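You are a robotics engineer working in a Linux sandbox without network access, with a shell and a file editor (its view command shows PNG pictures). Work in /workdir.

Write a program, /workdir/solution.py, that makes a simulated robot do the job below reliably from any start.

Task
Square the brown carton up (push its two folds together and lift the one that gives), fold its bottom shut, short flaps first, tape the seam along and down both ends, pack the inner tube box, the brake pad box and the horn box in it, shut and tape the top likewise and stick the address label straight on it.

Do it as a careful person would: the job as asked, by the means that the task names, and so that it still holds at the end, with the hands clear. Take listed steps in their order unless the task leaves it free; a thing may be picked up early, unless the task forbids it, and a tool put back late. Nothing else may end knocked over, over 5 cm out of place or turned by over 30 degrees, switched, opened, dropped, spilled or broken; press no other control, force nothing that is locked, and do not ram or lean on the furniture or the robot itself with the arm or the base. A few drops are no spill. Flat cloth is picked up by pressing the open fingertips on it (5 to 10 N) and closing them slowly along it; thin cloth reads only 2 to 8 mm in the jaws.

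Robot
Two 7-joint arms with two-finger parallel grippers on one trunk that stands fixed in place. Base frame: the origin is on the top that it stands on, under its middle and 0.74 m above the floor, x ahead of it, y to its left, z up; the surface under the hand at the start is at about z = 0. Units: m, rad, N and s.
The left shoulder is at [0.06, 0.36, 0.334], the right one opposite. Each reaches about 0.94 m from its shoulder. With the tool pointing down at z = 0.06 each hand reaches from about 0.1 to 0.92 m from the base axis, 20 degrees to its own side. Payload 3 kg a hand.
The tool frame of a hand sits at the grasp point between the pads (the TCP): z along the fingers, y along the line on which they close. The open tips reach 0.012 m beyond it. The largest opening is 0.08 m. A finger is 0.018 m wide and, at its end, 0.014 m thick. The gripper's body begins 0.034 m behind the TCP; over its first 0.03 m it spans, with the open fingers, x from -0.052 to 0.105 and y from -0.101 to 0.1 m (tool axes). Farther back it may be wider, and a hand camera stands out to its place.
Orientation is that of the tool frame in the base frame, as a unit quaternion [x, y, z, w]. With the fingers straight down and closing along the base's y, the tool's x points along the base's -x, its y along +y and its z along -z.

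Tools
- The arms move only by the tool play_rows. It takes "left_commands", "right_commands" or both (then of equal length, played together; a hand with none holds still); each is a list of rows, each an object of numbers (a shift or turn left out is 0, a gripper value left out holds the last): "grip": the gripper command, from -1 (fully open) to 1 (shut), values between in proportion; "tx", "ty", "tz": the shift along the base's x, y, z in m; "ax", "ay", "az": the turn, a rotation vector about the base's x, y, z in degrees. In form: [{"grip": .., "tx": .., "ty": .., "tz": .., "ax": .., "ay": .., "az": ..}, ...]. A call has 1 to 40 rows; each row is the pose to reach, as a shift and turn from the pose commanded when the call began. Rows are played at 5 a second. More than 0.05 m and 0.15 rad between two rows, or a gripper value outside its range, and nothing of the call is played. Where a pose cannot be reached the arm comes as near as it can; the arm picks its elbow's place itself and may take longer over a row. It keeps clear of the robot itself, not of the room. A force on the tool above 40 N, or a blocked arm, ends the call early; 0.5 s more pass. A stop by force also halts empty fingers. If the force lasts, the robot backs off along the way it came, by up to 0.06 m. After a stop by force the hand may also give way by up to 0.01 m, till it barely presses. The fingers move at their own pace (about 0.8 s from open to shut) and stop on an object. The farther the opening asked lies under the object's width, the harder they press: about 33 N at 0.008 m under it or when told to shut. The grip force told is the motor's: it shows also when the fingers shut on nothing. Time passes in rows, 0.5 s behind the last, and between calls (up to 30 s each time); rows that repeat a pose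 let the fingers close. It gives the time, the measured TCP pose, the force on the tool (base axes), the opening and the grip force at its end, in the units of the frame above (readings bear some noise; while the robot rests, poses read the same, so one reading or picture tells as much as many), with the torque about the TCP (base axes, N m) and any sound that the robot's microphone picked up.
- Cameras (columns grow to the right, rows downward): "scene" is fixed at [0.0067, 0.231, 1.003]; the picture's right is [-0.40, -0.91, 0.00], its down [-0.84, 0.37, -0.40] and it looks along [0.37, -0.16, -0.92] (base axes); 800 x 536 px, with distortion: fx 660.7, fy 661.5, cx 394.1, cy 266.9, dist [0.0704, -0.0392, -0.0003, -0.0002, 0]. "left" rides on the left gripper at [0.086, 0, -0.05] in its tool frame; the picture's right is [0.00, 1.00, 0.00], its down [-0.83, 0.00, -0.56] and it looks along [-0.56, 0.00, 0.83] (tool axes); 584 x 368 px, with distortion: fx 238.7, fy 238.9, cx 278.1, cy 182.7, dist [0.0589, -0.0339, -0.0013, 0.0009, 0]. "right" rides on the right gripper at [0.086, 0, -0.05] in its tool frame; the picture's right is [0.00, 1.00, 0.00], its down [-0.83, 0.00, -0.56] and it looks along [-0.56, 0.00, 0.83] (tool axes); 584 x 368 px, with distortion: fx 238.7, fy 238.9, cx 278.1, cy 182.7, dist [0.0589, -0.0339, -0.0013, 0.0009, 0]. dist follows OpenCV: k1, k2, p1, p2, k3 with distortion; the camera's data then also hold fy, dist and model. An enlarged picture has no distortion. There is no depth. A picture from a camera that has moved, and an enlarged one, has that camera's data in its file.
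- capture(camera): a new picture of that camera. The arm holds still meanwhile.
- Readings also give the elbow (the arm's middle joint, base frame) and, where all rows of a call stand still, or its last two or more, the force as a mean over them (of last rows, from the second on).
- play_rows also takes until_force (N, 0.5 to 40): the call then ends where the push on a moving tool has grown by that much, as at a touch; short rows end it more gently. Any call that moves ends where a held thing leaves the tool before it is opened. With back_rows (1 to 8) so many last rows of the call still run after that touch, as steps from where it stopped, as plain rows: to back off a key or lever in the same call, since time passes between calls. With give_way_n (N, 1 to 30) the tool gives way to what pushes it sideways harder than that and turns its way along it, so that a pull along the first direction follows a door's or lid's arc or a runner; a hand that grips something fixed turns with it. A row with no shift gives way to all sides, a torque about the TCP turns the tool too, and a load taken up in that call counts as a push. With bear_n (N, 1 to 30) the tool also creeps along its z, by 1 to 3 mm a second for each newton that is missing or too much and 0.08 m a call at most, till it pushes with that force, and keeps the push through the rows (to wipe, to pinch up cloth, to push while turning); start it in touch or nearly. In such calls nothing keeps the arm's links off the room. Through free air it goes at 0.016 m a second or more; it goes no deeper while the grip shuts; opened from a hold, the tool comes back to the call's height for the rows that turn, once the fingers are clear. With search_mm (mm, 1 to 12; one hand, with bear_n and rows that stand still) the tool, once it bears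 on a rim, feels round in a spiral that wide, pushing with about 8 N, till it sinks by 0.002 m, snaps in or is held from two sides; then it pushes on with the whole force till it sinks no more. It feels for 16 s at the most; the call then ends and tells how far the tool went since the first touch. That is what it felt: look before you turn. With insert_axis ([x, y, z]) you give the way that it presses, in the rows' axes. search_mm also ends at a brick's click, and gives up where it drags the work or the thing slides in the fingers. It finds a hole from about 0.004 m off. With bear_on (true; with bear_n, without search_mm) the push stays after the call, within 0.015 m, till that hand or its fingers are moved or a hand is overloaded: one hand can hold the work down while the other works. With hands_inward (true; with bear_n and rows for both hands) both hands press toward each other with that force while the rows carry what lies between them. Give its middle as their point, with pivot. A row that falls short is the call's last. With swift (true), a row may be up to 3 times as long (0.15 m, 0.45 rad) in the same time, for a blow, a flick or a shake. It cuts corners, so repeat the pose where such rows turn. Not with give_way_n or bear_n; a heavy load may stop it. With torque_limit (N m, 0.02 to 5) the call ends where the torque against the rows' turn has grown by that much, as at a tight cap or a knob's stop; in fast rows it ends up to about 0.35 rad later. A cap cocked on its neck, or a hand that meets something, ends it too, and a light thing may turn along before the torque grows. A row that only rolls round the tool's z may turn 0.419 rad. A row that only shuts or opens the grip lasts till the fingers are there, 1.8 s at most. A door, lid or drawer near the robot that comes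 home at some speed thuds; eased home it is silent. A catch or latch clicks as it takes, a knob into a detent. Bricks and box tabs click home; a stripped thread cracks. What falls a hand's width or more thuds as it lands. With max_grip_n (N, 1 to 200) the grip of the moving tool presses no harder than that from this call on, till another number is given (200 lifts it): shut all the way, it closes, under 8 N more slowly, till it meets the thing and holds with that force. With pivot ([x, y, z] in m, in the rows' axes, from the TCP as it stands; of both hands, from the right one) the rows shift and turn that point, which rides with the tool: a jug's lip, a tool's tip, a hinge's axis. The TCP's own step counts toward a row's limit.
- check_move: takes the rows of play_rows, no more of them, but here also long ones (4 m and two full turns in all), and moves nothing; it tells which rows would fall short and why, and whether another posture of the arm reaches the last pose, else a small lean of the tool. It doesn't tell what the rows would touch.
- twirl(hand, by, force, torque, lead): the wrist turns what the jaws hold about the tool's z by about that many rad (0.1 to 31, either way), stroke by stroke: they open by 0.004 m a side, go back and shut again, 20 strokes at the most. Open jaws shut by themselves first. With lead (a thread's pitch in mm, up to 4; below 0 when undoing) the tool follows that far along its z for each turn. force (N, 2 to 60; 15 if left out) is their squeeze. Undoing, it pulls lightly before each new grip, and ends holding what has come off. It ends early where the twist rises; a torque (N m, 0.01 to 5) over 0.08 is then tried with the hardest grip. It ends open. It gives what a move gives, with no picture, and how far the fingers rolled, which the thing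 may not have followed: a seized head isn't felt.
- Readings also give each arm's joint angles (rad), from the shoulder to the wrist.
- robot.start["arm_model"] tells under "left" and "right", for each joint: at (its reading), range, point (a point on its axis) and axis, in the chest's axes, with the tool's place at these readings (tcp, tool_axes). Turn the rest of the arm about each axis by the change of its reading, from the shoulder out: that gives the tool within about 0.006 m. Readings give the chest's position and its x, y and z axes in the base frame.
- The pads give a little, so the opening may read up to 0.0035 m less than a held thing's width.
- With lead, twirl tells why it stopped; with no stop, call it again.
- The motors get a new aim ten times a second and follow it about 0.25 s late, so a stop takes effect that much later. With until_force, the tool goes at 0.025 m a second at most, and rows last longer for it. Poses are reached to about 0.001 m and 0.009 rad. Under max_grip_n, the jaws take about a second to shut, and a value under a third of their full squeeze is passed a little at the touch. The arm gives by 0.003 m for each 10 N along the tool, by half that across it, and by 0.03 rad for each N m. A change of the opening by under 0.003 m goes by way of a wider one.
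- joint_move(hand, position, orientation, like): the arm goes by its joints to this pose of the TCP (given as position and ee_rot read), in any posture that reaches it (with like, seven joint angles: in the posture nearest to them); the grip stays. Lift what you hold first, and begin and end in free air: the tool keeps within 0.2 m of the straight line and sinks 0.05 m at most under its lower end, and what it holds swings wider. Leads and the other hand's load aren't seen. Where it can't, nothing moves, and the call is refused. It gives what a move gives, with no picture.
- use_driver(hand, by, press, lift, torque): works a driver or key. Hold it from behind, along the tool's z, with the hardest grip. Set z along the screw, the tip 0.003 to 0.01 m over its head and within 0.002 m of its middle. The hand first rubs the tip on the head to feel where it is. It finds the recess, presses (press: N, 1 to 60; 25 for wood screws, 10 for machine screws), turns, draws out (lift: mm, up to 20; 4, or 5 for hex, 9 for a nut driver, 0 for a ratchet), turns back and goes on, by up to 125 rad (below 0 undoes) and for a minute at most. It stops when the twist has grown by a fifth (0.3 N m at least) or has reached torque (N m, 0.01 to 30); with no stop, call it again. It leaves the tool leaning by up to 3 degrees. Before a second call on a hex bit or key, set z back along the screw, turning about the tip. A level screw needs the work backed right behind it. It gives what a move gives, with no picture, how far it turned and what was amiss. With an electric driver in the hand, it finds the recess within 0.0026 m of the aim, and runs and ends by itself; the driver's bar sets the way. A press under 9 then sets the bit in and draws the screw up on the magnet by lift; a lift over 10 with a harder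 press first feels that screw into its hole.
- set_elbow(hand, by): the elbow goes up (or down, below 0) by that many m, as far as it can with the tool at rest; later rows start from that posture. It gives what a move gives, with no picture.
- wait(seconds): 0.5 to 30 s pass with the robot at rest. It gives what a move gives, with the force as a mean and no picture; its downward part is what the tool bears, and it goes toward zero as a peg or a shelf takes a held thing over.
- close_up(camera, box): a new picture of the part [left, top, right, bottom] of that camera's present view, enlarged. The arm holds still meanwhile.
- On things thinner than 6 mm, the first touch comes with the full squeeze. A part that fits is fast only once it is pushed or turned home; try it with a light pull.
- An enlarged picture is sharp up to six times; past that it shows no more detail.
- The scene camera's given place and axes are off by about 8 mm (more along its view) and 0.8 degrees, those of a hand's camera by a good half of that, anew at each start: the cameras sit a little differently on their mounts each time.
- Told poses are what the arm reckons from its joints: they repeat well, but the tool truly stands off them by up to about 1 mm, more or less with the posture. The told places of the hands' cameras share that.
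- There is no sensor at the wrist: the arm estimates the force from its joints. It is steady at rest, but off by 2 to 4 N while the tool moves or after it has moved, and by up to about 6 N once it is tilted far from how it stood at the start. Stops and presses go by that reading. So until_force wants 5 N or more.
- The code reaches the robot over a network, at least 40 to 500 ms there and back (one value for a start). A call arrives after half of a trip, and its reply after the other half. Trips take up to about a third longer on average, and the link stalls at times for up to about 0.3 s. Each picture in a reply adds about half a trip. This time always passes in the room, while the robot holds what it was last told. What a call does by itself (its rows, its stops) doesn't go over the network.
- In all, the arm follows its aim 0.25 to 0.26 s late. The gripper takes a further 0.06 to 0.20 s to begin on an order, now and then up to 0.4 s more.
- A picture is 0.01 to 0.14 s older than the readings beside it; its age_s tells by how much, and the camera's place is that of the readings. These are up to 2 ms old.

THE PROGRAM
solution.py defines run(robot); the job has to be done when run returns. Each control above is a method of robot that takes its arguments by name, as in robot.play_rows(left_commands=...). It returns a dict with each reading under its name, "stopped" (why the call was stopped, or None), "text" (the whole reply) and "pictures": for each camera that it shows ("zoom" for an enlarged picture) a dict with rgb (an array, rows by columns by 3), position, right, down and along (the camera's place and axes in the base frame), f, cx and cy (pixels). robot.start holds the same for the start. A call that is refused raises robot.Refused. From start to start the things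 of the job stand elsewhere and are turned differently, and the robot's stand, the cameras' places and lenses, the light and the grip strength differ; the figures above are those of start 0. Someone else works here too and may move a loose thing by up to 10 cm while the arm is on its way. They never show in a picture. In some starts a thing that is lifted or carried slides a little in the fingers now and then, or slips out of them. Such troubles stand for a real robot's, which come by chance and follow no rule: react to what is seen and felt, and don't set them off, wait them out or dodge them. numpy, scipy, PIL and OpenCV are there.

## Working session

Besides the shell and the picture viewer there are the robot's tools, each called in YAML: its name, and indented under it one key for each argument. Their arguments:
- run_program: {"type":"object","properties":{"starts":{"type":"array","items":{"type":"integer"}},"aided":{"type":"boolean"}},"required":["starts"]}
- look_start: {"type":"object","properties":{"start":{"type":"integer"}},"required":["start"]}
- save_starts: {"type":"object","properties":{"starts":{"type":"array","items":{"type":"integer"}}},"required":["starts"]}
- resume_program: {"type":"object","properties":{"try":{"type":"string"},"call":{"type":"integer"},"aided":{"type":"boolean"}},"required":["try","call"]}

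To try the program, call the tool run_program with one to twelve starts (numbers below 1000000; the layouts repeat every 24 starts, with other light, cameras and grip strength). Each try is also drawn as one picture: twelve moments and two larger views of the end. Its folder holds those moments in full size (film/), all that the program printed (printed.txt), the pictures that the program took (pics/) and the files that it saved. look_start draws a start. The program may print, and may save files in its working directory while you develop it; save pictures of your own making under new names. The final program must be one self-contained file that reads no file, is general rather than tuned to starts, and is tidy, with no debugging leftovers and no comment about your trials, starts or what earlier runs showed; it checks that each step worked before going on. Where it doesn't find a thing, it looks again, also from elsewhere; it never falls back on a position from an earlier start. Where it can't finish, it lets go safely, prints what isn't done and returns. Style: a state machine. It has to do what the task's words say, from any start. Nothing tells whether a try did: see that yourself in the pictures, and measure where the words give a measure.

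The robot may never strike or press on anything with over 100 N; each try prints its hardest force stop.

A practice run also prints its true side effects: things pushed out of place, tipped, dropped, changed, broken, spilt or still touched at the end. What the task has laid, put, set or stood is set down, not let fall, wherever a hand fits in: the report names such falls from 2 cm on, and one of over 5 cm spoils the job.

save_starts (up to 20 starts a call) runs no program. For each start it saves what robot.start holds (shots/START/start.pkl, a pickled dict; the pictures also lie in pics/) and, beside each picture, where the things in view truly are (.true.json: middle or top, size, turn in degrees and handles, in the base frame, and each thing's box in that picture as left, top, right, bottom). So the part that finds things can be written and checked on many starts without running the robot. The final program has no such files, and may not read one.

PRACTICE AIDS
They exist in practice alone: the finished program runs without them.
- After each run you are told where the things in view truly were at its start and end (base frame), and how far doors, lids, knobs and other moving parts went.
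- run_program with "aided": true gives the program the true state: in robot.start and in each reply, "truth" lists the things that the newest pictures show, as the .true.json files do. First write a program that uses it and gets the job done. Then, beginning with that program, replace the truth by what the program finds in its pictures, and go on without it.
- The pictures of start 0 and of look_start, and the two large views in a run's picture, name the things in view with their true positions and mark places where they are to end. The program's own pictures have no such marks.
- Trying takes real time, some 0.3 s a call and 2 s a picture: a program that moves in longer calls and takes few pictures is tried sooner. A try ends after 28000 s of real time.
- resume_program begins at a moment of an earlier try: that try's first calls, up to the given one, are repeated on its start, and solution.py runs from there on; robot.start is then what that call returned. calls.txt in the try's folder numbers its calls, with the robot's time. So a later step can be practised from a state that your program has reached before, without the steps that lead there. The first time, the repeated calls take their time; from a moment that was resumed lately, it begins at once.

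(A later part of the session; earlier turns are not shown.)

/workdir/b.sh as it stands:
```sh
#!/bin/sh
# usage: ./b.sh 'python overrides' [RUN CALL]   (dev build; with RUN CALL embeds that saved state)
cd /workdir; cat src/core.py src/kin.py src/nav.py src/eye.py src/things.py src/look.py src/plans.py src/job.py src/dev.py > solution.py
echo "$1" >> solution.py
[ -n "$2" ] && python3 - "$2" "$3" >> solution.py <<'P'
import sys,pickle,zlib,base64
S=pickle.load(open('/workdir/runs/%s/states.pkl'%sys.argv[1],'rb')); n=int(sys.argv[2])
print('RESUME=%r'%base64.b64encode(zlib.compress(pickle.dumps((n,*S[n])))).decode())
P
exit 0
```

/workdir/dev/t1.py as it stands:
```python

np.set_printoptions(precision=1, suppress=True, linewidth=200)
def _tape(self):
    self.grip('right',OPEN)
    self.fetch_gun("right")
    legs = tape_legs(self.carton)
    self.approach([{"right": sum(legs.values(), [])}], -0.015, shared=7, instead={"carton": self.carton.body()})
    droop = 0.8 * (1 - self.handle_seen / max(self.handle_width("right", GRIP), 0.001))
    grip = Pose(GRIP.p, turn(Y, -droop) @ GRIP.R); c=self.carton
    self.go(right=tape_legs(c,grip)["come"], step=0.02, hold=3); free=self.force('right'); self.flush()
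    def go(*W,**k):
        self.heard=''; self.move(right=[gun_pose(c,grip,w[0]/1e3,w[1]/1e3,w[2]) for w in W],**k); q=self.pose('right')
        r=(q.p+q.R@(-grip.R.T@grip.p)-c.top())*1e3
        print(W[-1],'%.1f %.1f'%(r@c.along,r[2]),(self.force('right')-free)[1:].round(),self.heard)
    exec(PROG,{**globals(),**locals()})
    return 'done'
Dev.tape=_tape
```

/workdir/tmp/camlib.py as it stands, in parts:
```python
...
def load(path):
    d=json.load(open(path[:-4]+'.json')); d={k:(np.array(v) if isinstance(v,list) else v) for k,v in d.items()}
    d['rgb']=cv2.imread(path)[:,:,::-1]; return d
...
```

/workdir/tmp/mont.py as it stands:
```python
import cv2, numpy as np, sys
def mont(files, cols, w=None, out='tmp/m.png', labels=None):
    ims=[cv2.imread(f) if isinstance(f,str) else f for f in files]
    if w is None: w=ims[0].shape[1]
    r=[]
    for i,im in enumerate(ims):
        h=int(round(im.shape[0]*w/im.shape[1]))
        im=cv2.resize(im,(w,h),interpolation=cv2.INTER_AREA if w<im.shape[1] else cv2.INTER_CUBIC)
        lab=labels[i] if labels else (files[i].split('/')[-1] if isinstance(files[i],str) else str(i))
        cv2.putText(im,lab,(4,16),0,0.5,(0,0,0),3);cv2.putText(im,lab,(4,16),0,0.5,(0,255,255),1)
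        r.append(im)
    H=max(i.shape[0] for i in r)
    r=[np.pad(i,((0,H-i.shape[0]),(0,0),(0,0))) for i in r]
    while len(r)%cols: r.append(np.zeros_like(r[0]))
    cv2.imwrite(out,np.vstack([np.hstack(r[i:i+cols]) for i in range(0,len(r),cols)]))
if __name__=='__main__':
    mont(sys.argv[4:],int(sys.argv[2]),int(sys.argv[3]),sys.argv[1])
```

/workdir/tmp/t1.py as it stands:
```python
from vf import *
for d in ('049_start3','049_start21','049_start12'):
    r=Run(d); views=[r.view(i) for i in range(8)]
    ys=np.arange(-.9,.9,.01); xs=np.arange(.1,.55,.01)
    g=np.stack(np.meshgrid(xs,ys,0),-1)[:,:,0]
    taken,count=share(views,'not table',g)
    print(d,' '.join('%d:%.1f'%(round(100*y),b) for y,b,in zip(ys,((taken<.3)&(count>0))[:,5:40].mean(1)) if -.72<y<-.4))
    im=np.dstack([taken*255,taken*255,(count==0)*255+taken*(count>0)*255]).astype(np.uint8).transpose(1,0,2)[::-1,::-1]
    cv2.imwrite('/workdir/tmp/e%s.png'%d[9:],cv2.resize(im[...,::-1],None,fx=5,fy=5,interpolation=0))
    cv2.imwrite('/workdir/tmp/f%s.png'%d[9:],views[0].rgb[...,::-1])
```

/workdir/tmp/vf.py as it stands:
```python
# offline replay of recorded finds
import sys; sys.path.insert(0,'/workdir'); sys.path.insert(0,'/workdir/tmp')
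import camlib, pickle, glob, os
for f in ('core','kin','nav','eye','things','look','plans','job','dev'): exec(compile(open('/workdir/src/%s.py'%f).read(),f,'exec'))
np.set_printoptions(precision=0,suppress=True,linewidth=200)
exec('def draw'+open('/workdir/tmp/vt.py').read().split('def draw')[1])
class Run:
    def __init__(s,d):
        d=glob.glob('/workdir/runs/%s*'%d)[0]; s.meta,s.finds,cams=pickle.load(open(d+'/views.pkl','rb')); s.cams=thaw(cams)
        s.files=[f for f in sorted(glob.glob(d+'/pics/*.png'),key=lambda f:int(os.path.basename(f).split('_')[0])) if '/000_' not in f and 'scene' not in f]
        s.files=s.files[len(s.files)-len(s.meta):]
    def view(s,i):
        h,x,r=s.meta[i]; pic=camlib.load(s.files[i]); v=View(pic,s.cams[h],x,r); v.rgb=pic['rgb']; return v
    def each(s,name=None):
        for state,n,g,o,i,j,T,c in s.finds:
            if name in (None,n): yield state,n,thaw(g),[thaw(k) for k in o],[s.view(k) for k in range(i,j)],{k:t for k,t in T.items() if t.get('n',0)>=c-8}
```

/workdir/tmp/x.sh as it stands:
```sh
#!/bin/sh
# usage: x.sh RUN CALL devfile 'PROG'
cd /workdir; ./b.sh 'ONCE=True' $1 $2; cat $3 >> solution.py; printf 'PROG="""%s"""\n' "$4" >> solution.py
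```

resume_program:
  try: "051_start7"
  call: 279
  aided: true

```text
start 7: the program ran to its end; ended at 700 s after 28 calls; force stops 0; side effects: pc carton back bottom is still touched; pc carton front bottom is still touched; pc gun is still touched; picture: runs/053_start7/film.png
truly, at the start (base frame, m): brown carton middle [0.301, 0.015, 0.002], turned -71.0 degrees; inner tube box middle [0.198, 0.25, 0.025], turned 152.0 degrees; brown carton inside top [0.259, 0.0, 0.084], turned -71.0 degrees; brake pad box middle [0.255, 0.413, 0.015], turned 88.0 degrees; horn box middle [0.332, 0.244, 0.023], turned 73.0 degrees; address label middle [0.507, 0.202, 0.075], turned -74.0 degrees; carton leaflet middle [0.625, -0.106, 0.133], turned -84.0 degrees; brown carton back top flap middle [0.439, -0.107, 0.011], turned to 0.0 degrees (shut 90.0, open 0.0); label feeder middle [0.532, 0.209, 0.038], turned -74.0 degrees; brown carton front top flap middle [0.388, 0.044, 0.002], turned to 0.0 degrees (shut 90.0, open 0.0); brown carton left top flap middle [0.373, 0.076, 0.008], turned to 0.0 degrees (shut 90.0, open 0.0); brown carton back wall middle [0.353, -0.137, 0.011], turned to 178.0 degrees (shut 90.0, open 0.0)
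truly, at the end (base frame, m): brown carton middle [0.191, 0.001, 0.131], turned -87.0 degrees; inner tube box middle [0.42, 0.449, 0.025], turned 90.0 degrees; brown carton inside top [0.273, 0.006, 0.176], turned -87.0 degrees; brake pad box middle [0.294, 0.45, 0.015], turned 0.0 degrees; horn box middle [0.369, 0.326, 0.023], turned 180.0 degrees; brown carton right bottom flap middle [0.279, -0.074, 0.178], turned to 90.0 degrees (shut 90.0, open 0.0); red tape gun middle [0.263, 0.191, 0.321], turned -93.0 degrees; brown carton right wall middle [0.28, -0.114, 0.131], turned to 87.6 degrees (shut 90.0, open 0.0); brown carton front bottom flap middle [0.232, 0.003, 0.182], turned to 90.3 degrees (shut 90.0, open 0.0); brown carton back bottom flap middle [0.314, 0.002, 0.182], turned to 90.3 degrees (shut 90.0, open 0.0); brown carton back wall middle [0.355, 0.004, 0.131], turned to 92.4 degrees (shut 90.0, open 0.0); brown carton left bottom flap middle [0.267, 0.078, 0.178], turned to 90.0 degrees (shut 90.0, open 0.0); brown carton front top flap middle [0.191, 0.001, 0.04], turned to 0.1 degrees (shut 90.0, open 0.0); brown carton left wall middle [0.266, 0.119, 0.131], turned to 87.6 degrees (shut 90.0, open 0.0); brown carton left top flap middle [0.266, 0.119, 0.044], turned to 0.0 degrees (shut 90.0, open 0.0); carton leaflet middle [0.625, -0.106, 0.133], turned -84.0 degrees
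truly, parts that move: brown carton back top flap turns from 90 (shut) to 0 (open) degrees: 0 at the start, 0 to 0 on the way, 0 at the end; brown carton front top flap turns from 90 (shut) to 0 (open) degrees: 0 at the start, 0 to 0.1 on the way, 0.1 at the end; brown carton left top flap turns from 90 (shut) to 0 (open) degrees: 0 at the start, 0 to 0 on the way, 0 at the end; brown carton back wall turns from 90 (shut) to 0 (open) degrees: 178 at the start, 92.4 to 178 on the way, 92.4 at the end; brown carton right bottom flap turns from 90 (shut) to 0 (open) degrees: 90 at the start, 90 to 90 on the way, 90 at the end; brown carton right wall turns from 90 (shut) to 0 (open) degrees: 87.6 at the start, 87.6 to 87.6 on the way, 87.6 at the end; brown carton front bottom flap turns from 90 (shut) to 0 (open) degrees: 90.3 at the start, 90.3 to 90.3 on the way, 90.3 at the end; brown carton back bottom flap turns from 90 (shut) to 0 (open) degrees: 90.3 at the start, 90.3 to 90.3 on the way, 90.3 at the end
257 tape: [#0 15 |r other arm 19@0/7 at gun roll 5] r-gun w22.0 hw20.5(x1.7 z0.3 a-0.1) [#0 25] hw20.4(x2.0 z0.8 a0.2)
(-125, -50, 95) -131.1 -51.0 [5. 1.] rip
(-125, -48, 95) -131.3 -49.2 [ 4. -1.] 
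(-125, -46, 95) -131.0 -47.5 [ 4. -2.] 
(-125, -43, 95) -131.3 -44.5 [ 4. -3.] 
(-125, -40, 95) -131.2 -41.2 [ 4. -3.] 
(-125, -35, 95) -130.8 -35.6 [ 2. -1.] rip
(-125, -30, 95) -130.7 -31.5 [ 3. -2.] 
(-125, -20, 95) -130.8 -21.1 [ 3. -3.] 
(-125, -10, 95) -130.6 -11.4 [ 3. -2.] rip
(-125, 0, 95) -129.6 -0.0 [ 3. -1.]
```

```bash
cd /workdir; tmp/x.sh 051_start7 257 dev/t1.py 'for d in (-121,-121,-118,-125):
  go((-151,-50,95),step=.01,hold=2); go((d,-50,95),step=.005,hold=3)
  go((d,-25,95),step=.008)
  for z in (-28,-32,-38,-46,-56,-66):
    go((d,z,95),step=.008)
    if "snap" in self.heard: break
'
```

```text
(no output)
```

resume_program:
  try: "051_start7"
  call: 279
  aided: true

```text
start 7: the program ran to its end; ended at 741 s after 54 calls; force stops 0; side effects: pc carton back bottom is still touched; pc carton front bottom is still touched; picture: runs/054_start7/film.png
truly, at the start (base frame, m): brown carton middle [0.301, 0.015, 0.002], turned -71.0 degrees; inner tube box middle [0.198, 0.25, 0.025], turned 152.0 degrees; brown carton inside top [0.259, 0.0, 0.084], turned -71.0 degrees; brake pad box middle [0.255, 0.413, 0.015], turned 88.0 degrees; horn box middle [0.332, 0.244, 0.023], turned 73.0 degrees; address label middle [0.507, 0.202, 0.075], turned -74.0 degrees; carton leaflet middle [0.625, -0.106, 0.133], turned -84.0 degrees; brown carton back top flap middle [0.439, -0.107, 0.011], turned to 0.0 degrees (shut 90.0, open 0.0); label feeder middle [0.532, 0.209, 0.038], turned -74.0 degrees; brown carton front top flap middle [0.388, 0.044, 0.002], turned to 0.0 degrees (shut 90.0, open 0.0); brown carton left top flap middle [0.373, 0.076, 0.008], turned to 0.0 degrees (shut 90.0, open 0.0); brown carton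 back wall middle [0.353, -0.137, 0.011], turned to 178.0 degrees (shut 90.0, open 0.0)
truly, at the end (base frame, m): brown carton middle [0.191, 0.0, 0.131], turned -87.0 degrees; inner tube box middle [0.422, 0.45, 0.025], turned 88.0 degrees; brown carton inside top [0.273, 0.005, 0.176], turned -87.0 degrees; brake pad box middle [0.274, 0.468, 0.015], turned 25.0 degrees; horn box middle [0.39, 0.326, 0.023], turned 166.0 degrees; brown carton right bottom flap middle [0.279, -0.074, 0.178], turned to 89.7 degrees (shut 90.0, open 0.0); brown carton right wall middle [0.28, -0.115, 0.131], turned to 87.6 degrees (shut 90.0, open 0.0); brown carton front bottom flap middle [0.232, 0.003, 0.183], turned to 88.4 degrees (shut 90.0, open 0.0); brown carton back bottom flap middle [0.314, 0.001, 0.183], turned to 88.7 degrees (shut 90.0, open 0.0); brown carton back wall middle [0.355, 0.004, 0.131], turned to 92.4 degrees (shut 90.0, open 0.0); brown carton left bottom flap middle [0.267, 0.078, 0.178], turned to 89.7 degrees (shut 90.0, open 0.0); brown carton front top flap middle [0.191, 0.0, 0.04], turned to 0.3 degrees (shut 90.0, open 0.0); brown carton left top flap middle [0.266, 0.118, 0.044], turned to 0.8 degrees (shut 90.0, open 0.0); red tape gun middle [0.34, 0.432, 0.027], turned -104.0 degrees; carton leaflet middle [0.625, -0.106, 0.133], turned -84.0 degrees; label feeder middle [0.532, 0.209, 0.038], turned -74.0 degrees
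truly, parts that move: brown carton back top flap turns from 90 (shut) to 0 (open) degrees: 0 at the start, 0 to 0 on the way, 0 at the end; brown carton front top flap turns from 90 (shut) to 0 (open) degrees: 0 at the start, 0 to 0.5 on the way, 0.3 at the end; brown carton left top flap turns from 90 (shut) to 0 (open) degrees: 0 at the start, 0 to 0.8 on the way, 0.8 at the end; brown carton back wall turns from 90 (shut) to 0 (open) degrees: 178 at the start, 92.4 to 178 on the way, 92.4 at the end; brown carton right bottom flap turns from 90 (shut) to 0 (open) degrees: 90 at the start, 89.7 to 90 on the way, 89.7 at the end; brown carton right wall turns from 90 (shut) to 0 (open) degrees: 87.6 at the start, 87.6 to 87.6 on the way, 87.6 at the end; brown carton front bottom flap turns from 90 (shut) to 0 (open) degrees: 90.3 at the start, 88.4 to 90.3 on the way, 88.4 at the end; brown carton back bottom flap turns from 90 (shut) to 0 (open) degrees: 90.3 at the start, 88.7 to 90.3 on the way, 88.7 at the end
257 tape: [#0 15 |r other arm 19@0/7 at gun roll 5] r-gun w22.0 hw20.5(x2.1 z0.1 a-0.1) [#0 25] hw20.4(x2.8 z0.1 a0.3)
(-151, -50, 95) -150.7 -49.6 [0. 0.] 
(-121, -50, 95) -130.1 -50.7 [ 8. -1.] rip
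(-121, -25, 95) -128.9 -26.3 [ 6. -2.] rip
(-121, -28, 95) -129.0 -28.6 [ 6. -1.] 
(-121, -32, 95) -129.1 -32.8 [6. 1.] 
(-121, -38, 95) -129.1 -39.1 [5. 1.] rip
(-121, -46, 95) -129.2 -46.7 [4. 0.] 
(-121, -56, 95) -129.1 -56.8 [5. 1.] 
(-121, -66, 95) -128.9 -66.3 [4. 1.] 
(-151, -50, 95) -151.9 -49.6 [-1.  4.] snap
(-121, -50, 95) -151.8 -49.8 [-2.  5.] 
(-121, -25, 95) -121.8 -25.3 [1. 2.] 
(-121, -28, 95) -121.9 -28.0 [1. 3.] 
(-121, -32, 95) -121.6 -32.7 [0. 4.] 
(-121, -38, 95) -121.7 -38.0 [-0.  5.] 
(-121, -46, 95) -121.5 -46.2 [0. 4.] 
(-121, -56, 95) -121.7 -56.8 [0. 4.] 
(-121, -66, 95) -121.6 -66.5 [0. 4.] 
(-151, -50, 95) -151.6 -50.2 [-1.  2.] 
(-118, -50, 95) -118.5 -50.2 [-0.  3.] 
(-118, -25, 95) -118.8 -25.3 [-0.  2.] 
(-118, -28, 95) -119.2 -28.5 [-1.  4.] 
(-118, -32, 95) -118.8 -32.3 [-1.  3.] 
(-118, -38, 95) -119.1 -38.1 [0. 4.] 
(-118, -46, 95) -118.9 -46.4 [2. 4.] 
(-118, -56, 95) -118.8 -56.5 [-1.  5.] 
(-118, -66, 95) -118.8 -66.2 [-1.  4.] 
(-151, -50, 95) -151.6 -50.2 [-0.  2.] 
(-125, -50, 95) -126.3 -50.4 [0. 4.] 
(-125, -25, 95) -125.4 -25.6 [-2.  2.] 
(-125, -28, 95) -125.4 -28.2 [-2.  3.] 
(-125, -32, 95) -125.6 -32.2 [-2.  4.] 
(-125, -38, 95) -125.8 -38.3 [-3.  4.] 
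(-125, -46, 95) -125.6 -46.7 [-3.  4.] 
(-125, -56, 95) -125.5 -56.5 [-0.  4.] 
(-125, -66, 95) -125.7 -66.4 [-1.  3.]
```

```bash
cd /workdir; python3 - <<'E'
import pickle,numpy as np
L=[e for e in pickle.load(open('/workdir/runs/054_start7/log.pkl','rb')) if e[0]!='refused']
for i,(n,k,r) in enumerate(L):
    if 25<=i<=31:
        g=[t for t in r.get('truth',[]) if 'gun' in t['name']]
        print(i,n,r['clock'],r['right_position'],r['right_width'],r['right_grip_force'],r['right_wrist_force'],r['right_moment'],r.get('heard'),r['stopped'],[(t['centre'],t['tilt']) for t in g])
E
python3 tmp/mont.py tmp/a.png 2 800 $(ls runs/054_start7/film/*.png | tail -2)
```

```text
25 play_rows 698.5 [0.2658, 0.1738, 0.3238] 0.022 43.6 [-3.7, 5.0, -3.2] [1.74, -0.04, -0.21] None None [([0.263, 0.189, 0.275], 90)]
26 play_rows 699.8 [0.2659, 0.1734, 0.3137] 0.022 43.2 [-2.2, 5.4, -3.1] [1.67, 0.04, -0.31] None None [([0.263, 0.189, 0.265], 90)]
27 play_rows 701.1 [0.2653, 0.1732, 0.3042] 0.022 42.9 [-1.6, 4.6, -2.8] [1.61, 0.0, -0.23] None None [([0.262, 0.188, 0.255], 90)]
28 play_rows 703.2 [0.2639, 0.2021, 0.3195] 0.0 28.8 [-1.2, 0.0, 0.7] [0.71, -0.18, -0.09] snap None [([0.335, 0.425, 0.043], 152)]
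29 play_rows 704.3 [0.2639, 0.202, 0.3193] 0.0 28.9 [-1.5, -0.8, 1.1] [0.67, -0.21, -0.34] None stopped in row 1 (right hand): the held thing left the tool; the commanded pose is now the measured one [([0.34, 0.432, 0.027], 176)]
30 play_rows 706.2 [0.266, 0.172, 0.3438] 0.0 29.0 [-3.1, 1.4, -1.2] [0.55, 0.21, 0.07] None None [([0.34, 0.432, 0.027], 176)]
31 play_rows 707.3 [0.2661, 0.1721, 0.3411] 0.0 29.1 [-2.2, 2.1, -0.6] [0.69, 0.24, 0.15] None None [([0.34, 0.432, 0.027], 176)]
```

View /workdir/runs/054_start7/film.png

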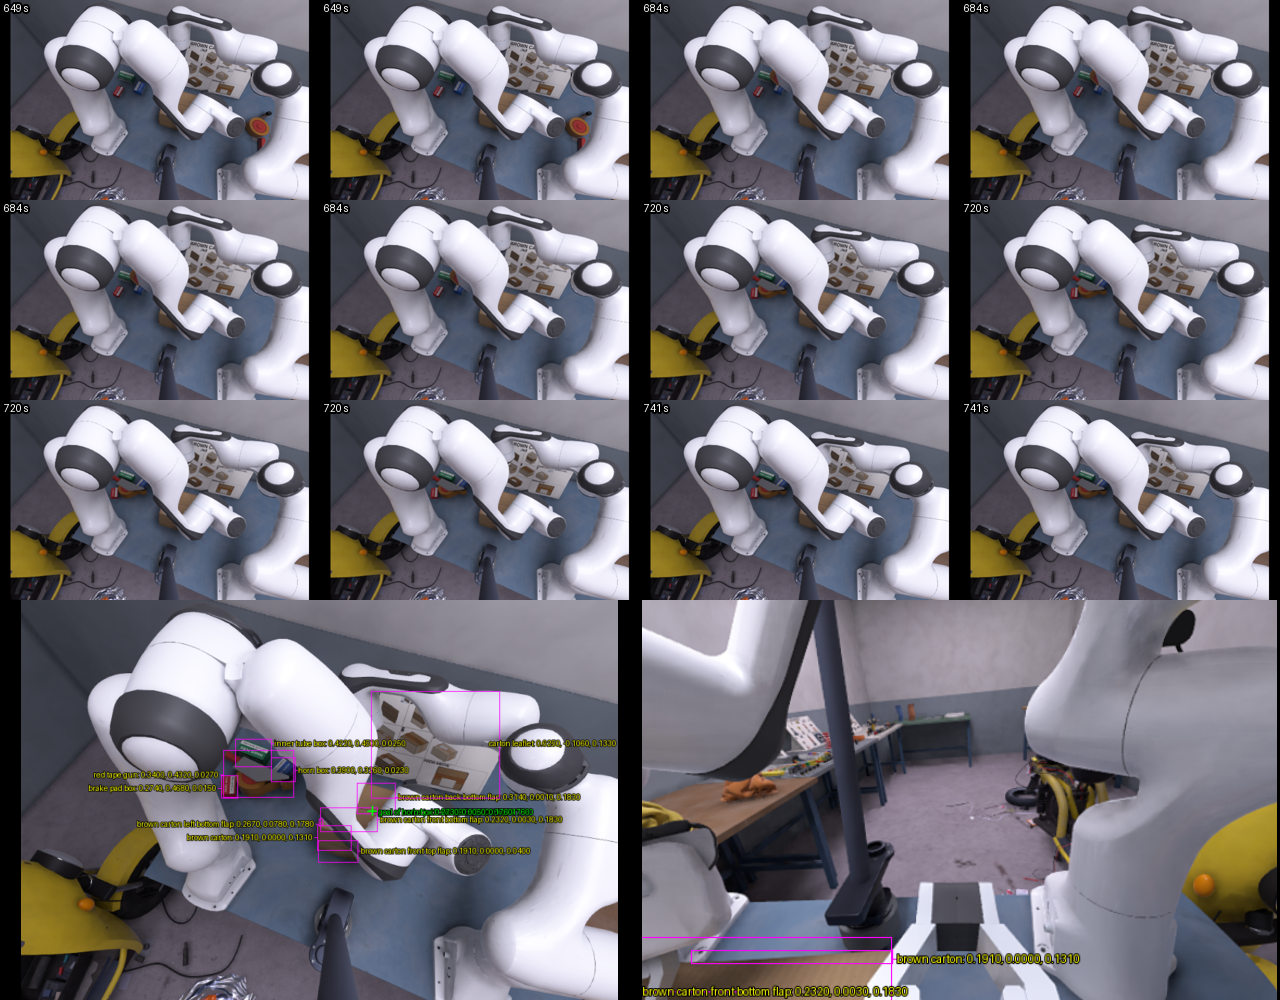

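```bash
cd /workdir
python3 - <<'E'
import pickle,numpy as np
np.set_printoptions(precision=1,suppress=True,linewidth=200)
L=[e for e in pickle.load(open('/workdir/runs/051_start7/log.pkl','rb')) if e[0]!='refused']
print([[round(1e3*r[k],1) for k in ('tx','ty','tz')] for r in L[281][1]['right_commands']])
E
tmp/x.sh 051_start7 257 dev/t1.py 'grip.R=turn(Y,.016)@GRIP.R
go((-122,-50,95),step=.005,hold=3)
go((-122,0,95),step=.008)
go((-126,10,95),step=.008)
go((-119,9,92),step=.008)
go((-80,7,92),step=.008,hold=3)
self.busy={"right"}; self.lift("left"); self.view("left",c.top(-.119,0,-.03),100,60,.3); self.view("left",c.top(-.119,0,-.03),140,60,.3)
'
```

```text
[[0.0, 0.0, 7.1], [0.0, 0.0, 14.3], [0.0, 0.0, 21.4], [0.0, 0.0, 28.6], [0.0, 0.0, 35.7], [0.0, 0.0, 42.9], [0.0, 0.0, 50.0], [-0.1, 2.0, 55.0], [-0.2, 4.0, 60.0], [0.1, -2.6, 60.4], [0.5, -9.1, 60.9], [0.9, -15.6, 61.3], [1.3, -23.4, 60.9], [1.8, -31.2, 60.5], [2.2, -39.0, 60.1], [2.7, -46.8, 59.7], [3.1, -54.6, 59.3], [3.1, -54.6, 59.3], [3.1, -54.6, 59.3], [3.1, -54.6, 59.3]]
```

resume_program:
  try: "051_start7"
  call: 279
  aided: true

```text
start 7: the program ran to its end; ended at 722 s after 34 calls; force stops 0; side effects: pc gun is still touched; picture: runs/055_start7/film.png
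truly, at the start (base frame, m): brown carton middle [0.301, 0.015, 0.002], turned -71.0 degrees; inner tube box middle [0.198, 0.25, 0.025], turned 152.0 degrees; brown carton inside top [0.259, 0.0, 0.084], turned -71.0 degrees; brake pad box middle [0.255, 0.413, 0.015], turned 88.0 degrees; horn box middle [0.332, 0.244, 0.023], turned 73.0 degrees; address label middle [0.507, 0.202, 0.075], turned -74.0 degrees; carton leaflet middle [0.625, -0.106, 0.133], turned -84.0 degrees; brown carton back top flap middle [0.439, -0.107, 0.011], turned to 0.0 degrees (shut 90.0, open 0.0); label feeder middle [0.532, 0.209, 0.038], turned -74.0 degrees; brown carton front top flap middle [0.388, 0.044, 0.002], turned to 0.0 degrees (shut 90.0, open 0.0); brown carton left top flap middle [0.373, 0.076, 0.008], turned to 0.0 degrees (shut 90.0, open 0.0); brown carton back wall middle [0.353, -0.137, 0.011], turned to 178.0 degrees (shut 90.0, open 0.0)
truly, at the end (base frame, m): brown carton middle [0.192, -0.057, 0.132], turned -89.0 degrees; inner tube box middle [0.42, 0.449, 0.025], turned 90.0 degrees; brown carton inside top [0.274, -0.056, 0.176], turned -89.0 degrees; brake pad box middle [0.294, 0.45, 0.015], turned 0.0 degrees; horn box middle [0.369, 0.326, 0.023], turned 180.0 degrees; address label middle [0.507, 0.203, 0.075], turned -75.0 degrees; red tape gun middle [0.27, 0.137, 0.331], turned -10.0 degrees; brown carton left bottom flap middle [0.272, 0.017, 0.178], turned to 90.0 degrees (shut 90.0, open 0.0); brown carton front bottom flap middle [0.233, -0.057, 0.182], turned to 90.3 degrees (shut 90.0, open 0.0); brown carton left wall middle [0.273, 0.057, 0.132], turned to 87.6 degrees (shut 90.0, open 0.0); brown carton back bottom flap middle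 [0.315, -0.062, 0.182], turned to 90.3 degrees (shut 90.0, open 0.0); brown carton left top flap middle [0.273, 0.057, 0.044], turned to 0.0 degrees (shut 90.0, open 0.0); brown carton back wall middle [0.356, -0.062, 0.132], turned to 92.4 degrees (shut 90.0, open 0.0); brown carton right bottom flap middle [0.276, -0.136, 0.178], turned to 90.0 degrees (shut 90.0, open 0.0); brown carton front top flap middle [0.192, -0.057, 0.04], turned to -0.4 degrees (shut 90.0, open 0.0); label feeder middle [0.532, 0.209, 0.038], turned -74.0 degrees
truly, parts that move: brown carton back top flap turns from 90 (shut) to 0 (open) degrees: 0 at the start, 0 to 2.1 on the way, 1.4 at the end; brown carton front top flap turns from 90 (shut) to 0 (open) degrees: 0 at the start, -0.4 to 0.5 on the way, -0.4 at the end; brown carton left top flap turns from 90 (shut) to 0 (open) degrees: 0 at the start, 0 to 0 on the way, 0 at the end; brown carton back wall turns from 90 (shut) to 0 (open) degrees: 178 at the start, 92.4 to 178 on the way, 92.4 at the end; brown carton right bottom flap turns from 90 (shut) to 0 (open) degrees: 90 at the start, 90 to 90 on the way, 90 at the end; brown carton right wall turns from 90 (shut) to 0 (open) degrees: 87.6 at the start, 87.6 to 87.6 on the way, 87.6 at the end; brown carton front bottom flap turns from 90 (shut) to 0 (open) degrees: 90.3 at the start, 90.2 to 90.3 on the way, 90.3 at the end; brown carton back bottom flap turns from 90 (shut) to 0 (open) degrees: 90.3 at the start, 90.2 to 90.3 on the way, 90.3 at the end
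257 tape: [#0 15 |r other arm 19@0/7 at gun roll 5] r-gun w22.0 hw20.3(x1.9 z0.1 a-0.3) [#0 25] hw21.1(x2.2 z-0.2 a2.1)
(-122, -50, 95) -130.1 -51.6 [6. 0.] rip
(-122, 0, 95) -128.0 0.2 [5. 0.] rip
(-126, 10, 95) -125.3 10.4 [-2. -1.] 
(-119, 9, 92) -121.5 9.7 [4. 2.] rip
(-80, 7, 92) -79.4 12.3 [ 2. 15.] rip
```

```bash
cd /workdir && wc -l src/*.py && cat b.sh mk.sh
```

```text
   158 src/core.py
   144 src/dev.py
    32 src/devbase.py
   275 src/eye.py
   543 src/job.py
   231 src/kin.py
   191 src/look.py
   217 src/nav.py
   321 src/plans.py
   139 src/things.py
  2251 total
#!/bin/sh
# usage: ./b.sh 'python overrides' [RUN CALL]   (dev build; with RUN CALL embeds that saved state)
cd /workdir; cat src/core.py src/kin.py src/nav.py src/eye.py src/things.py src/look.py src/plans.py src/job.py src/dev.py > solution.py
echo "$1" >> solution.py
[ -n "$2" ] && python3 - "$2" "$3" >> solution.py <<'P'
import sys,pickle,zlib,base64
S=pickle.load(open('/workdir/runs/%s/states.pkl'%sys.argv[1],'rb')); n=int(sys.argv[2])
print('RESUME=%r'%base64.b64encode(zlib.compress(pickle.dumps((n,*S[n])))).decode())
P
exit 0
#!/bin/sh
# usage: ./mk.sh files...  -> solution.py
cd /workdir && cat "$@" > solution.py
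```

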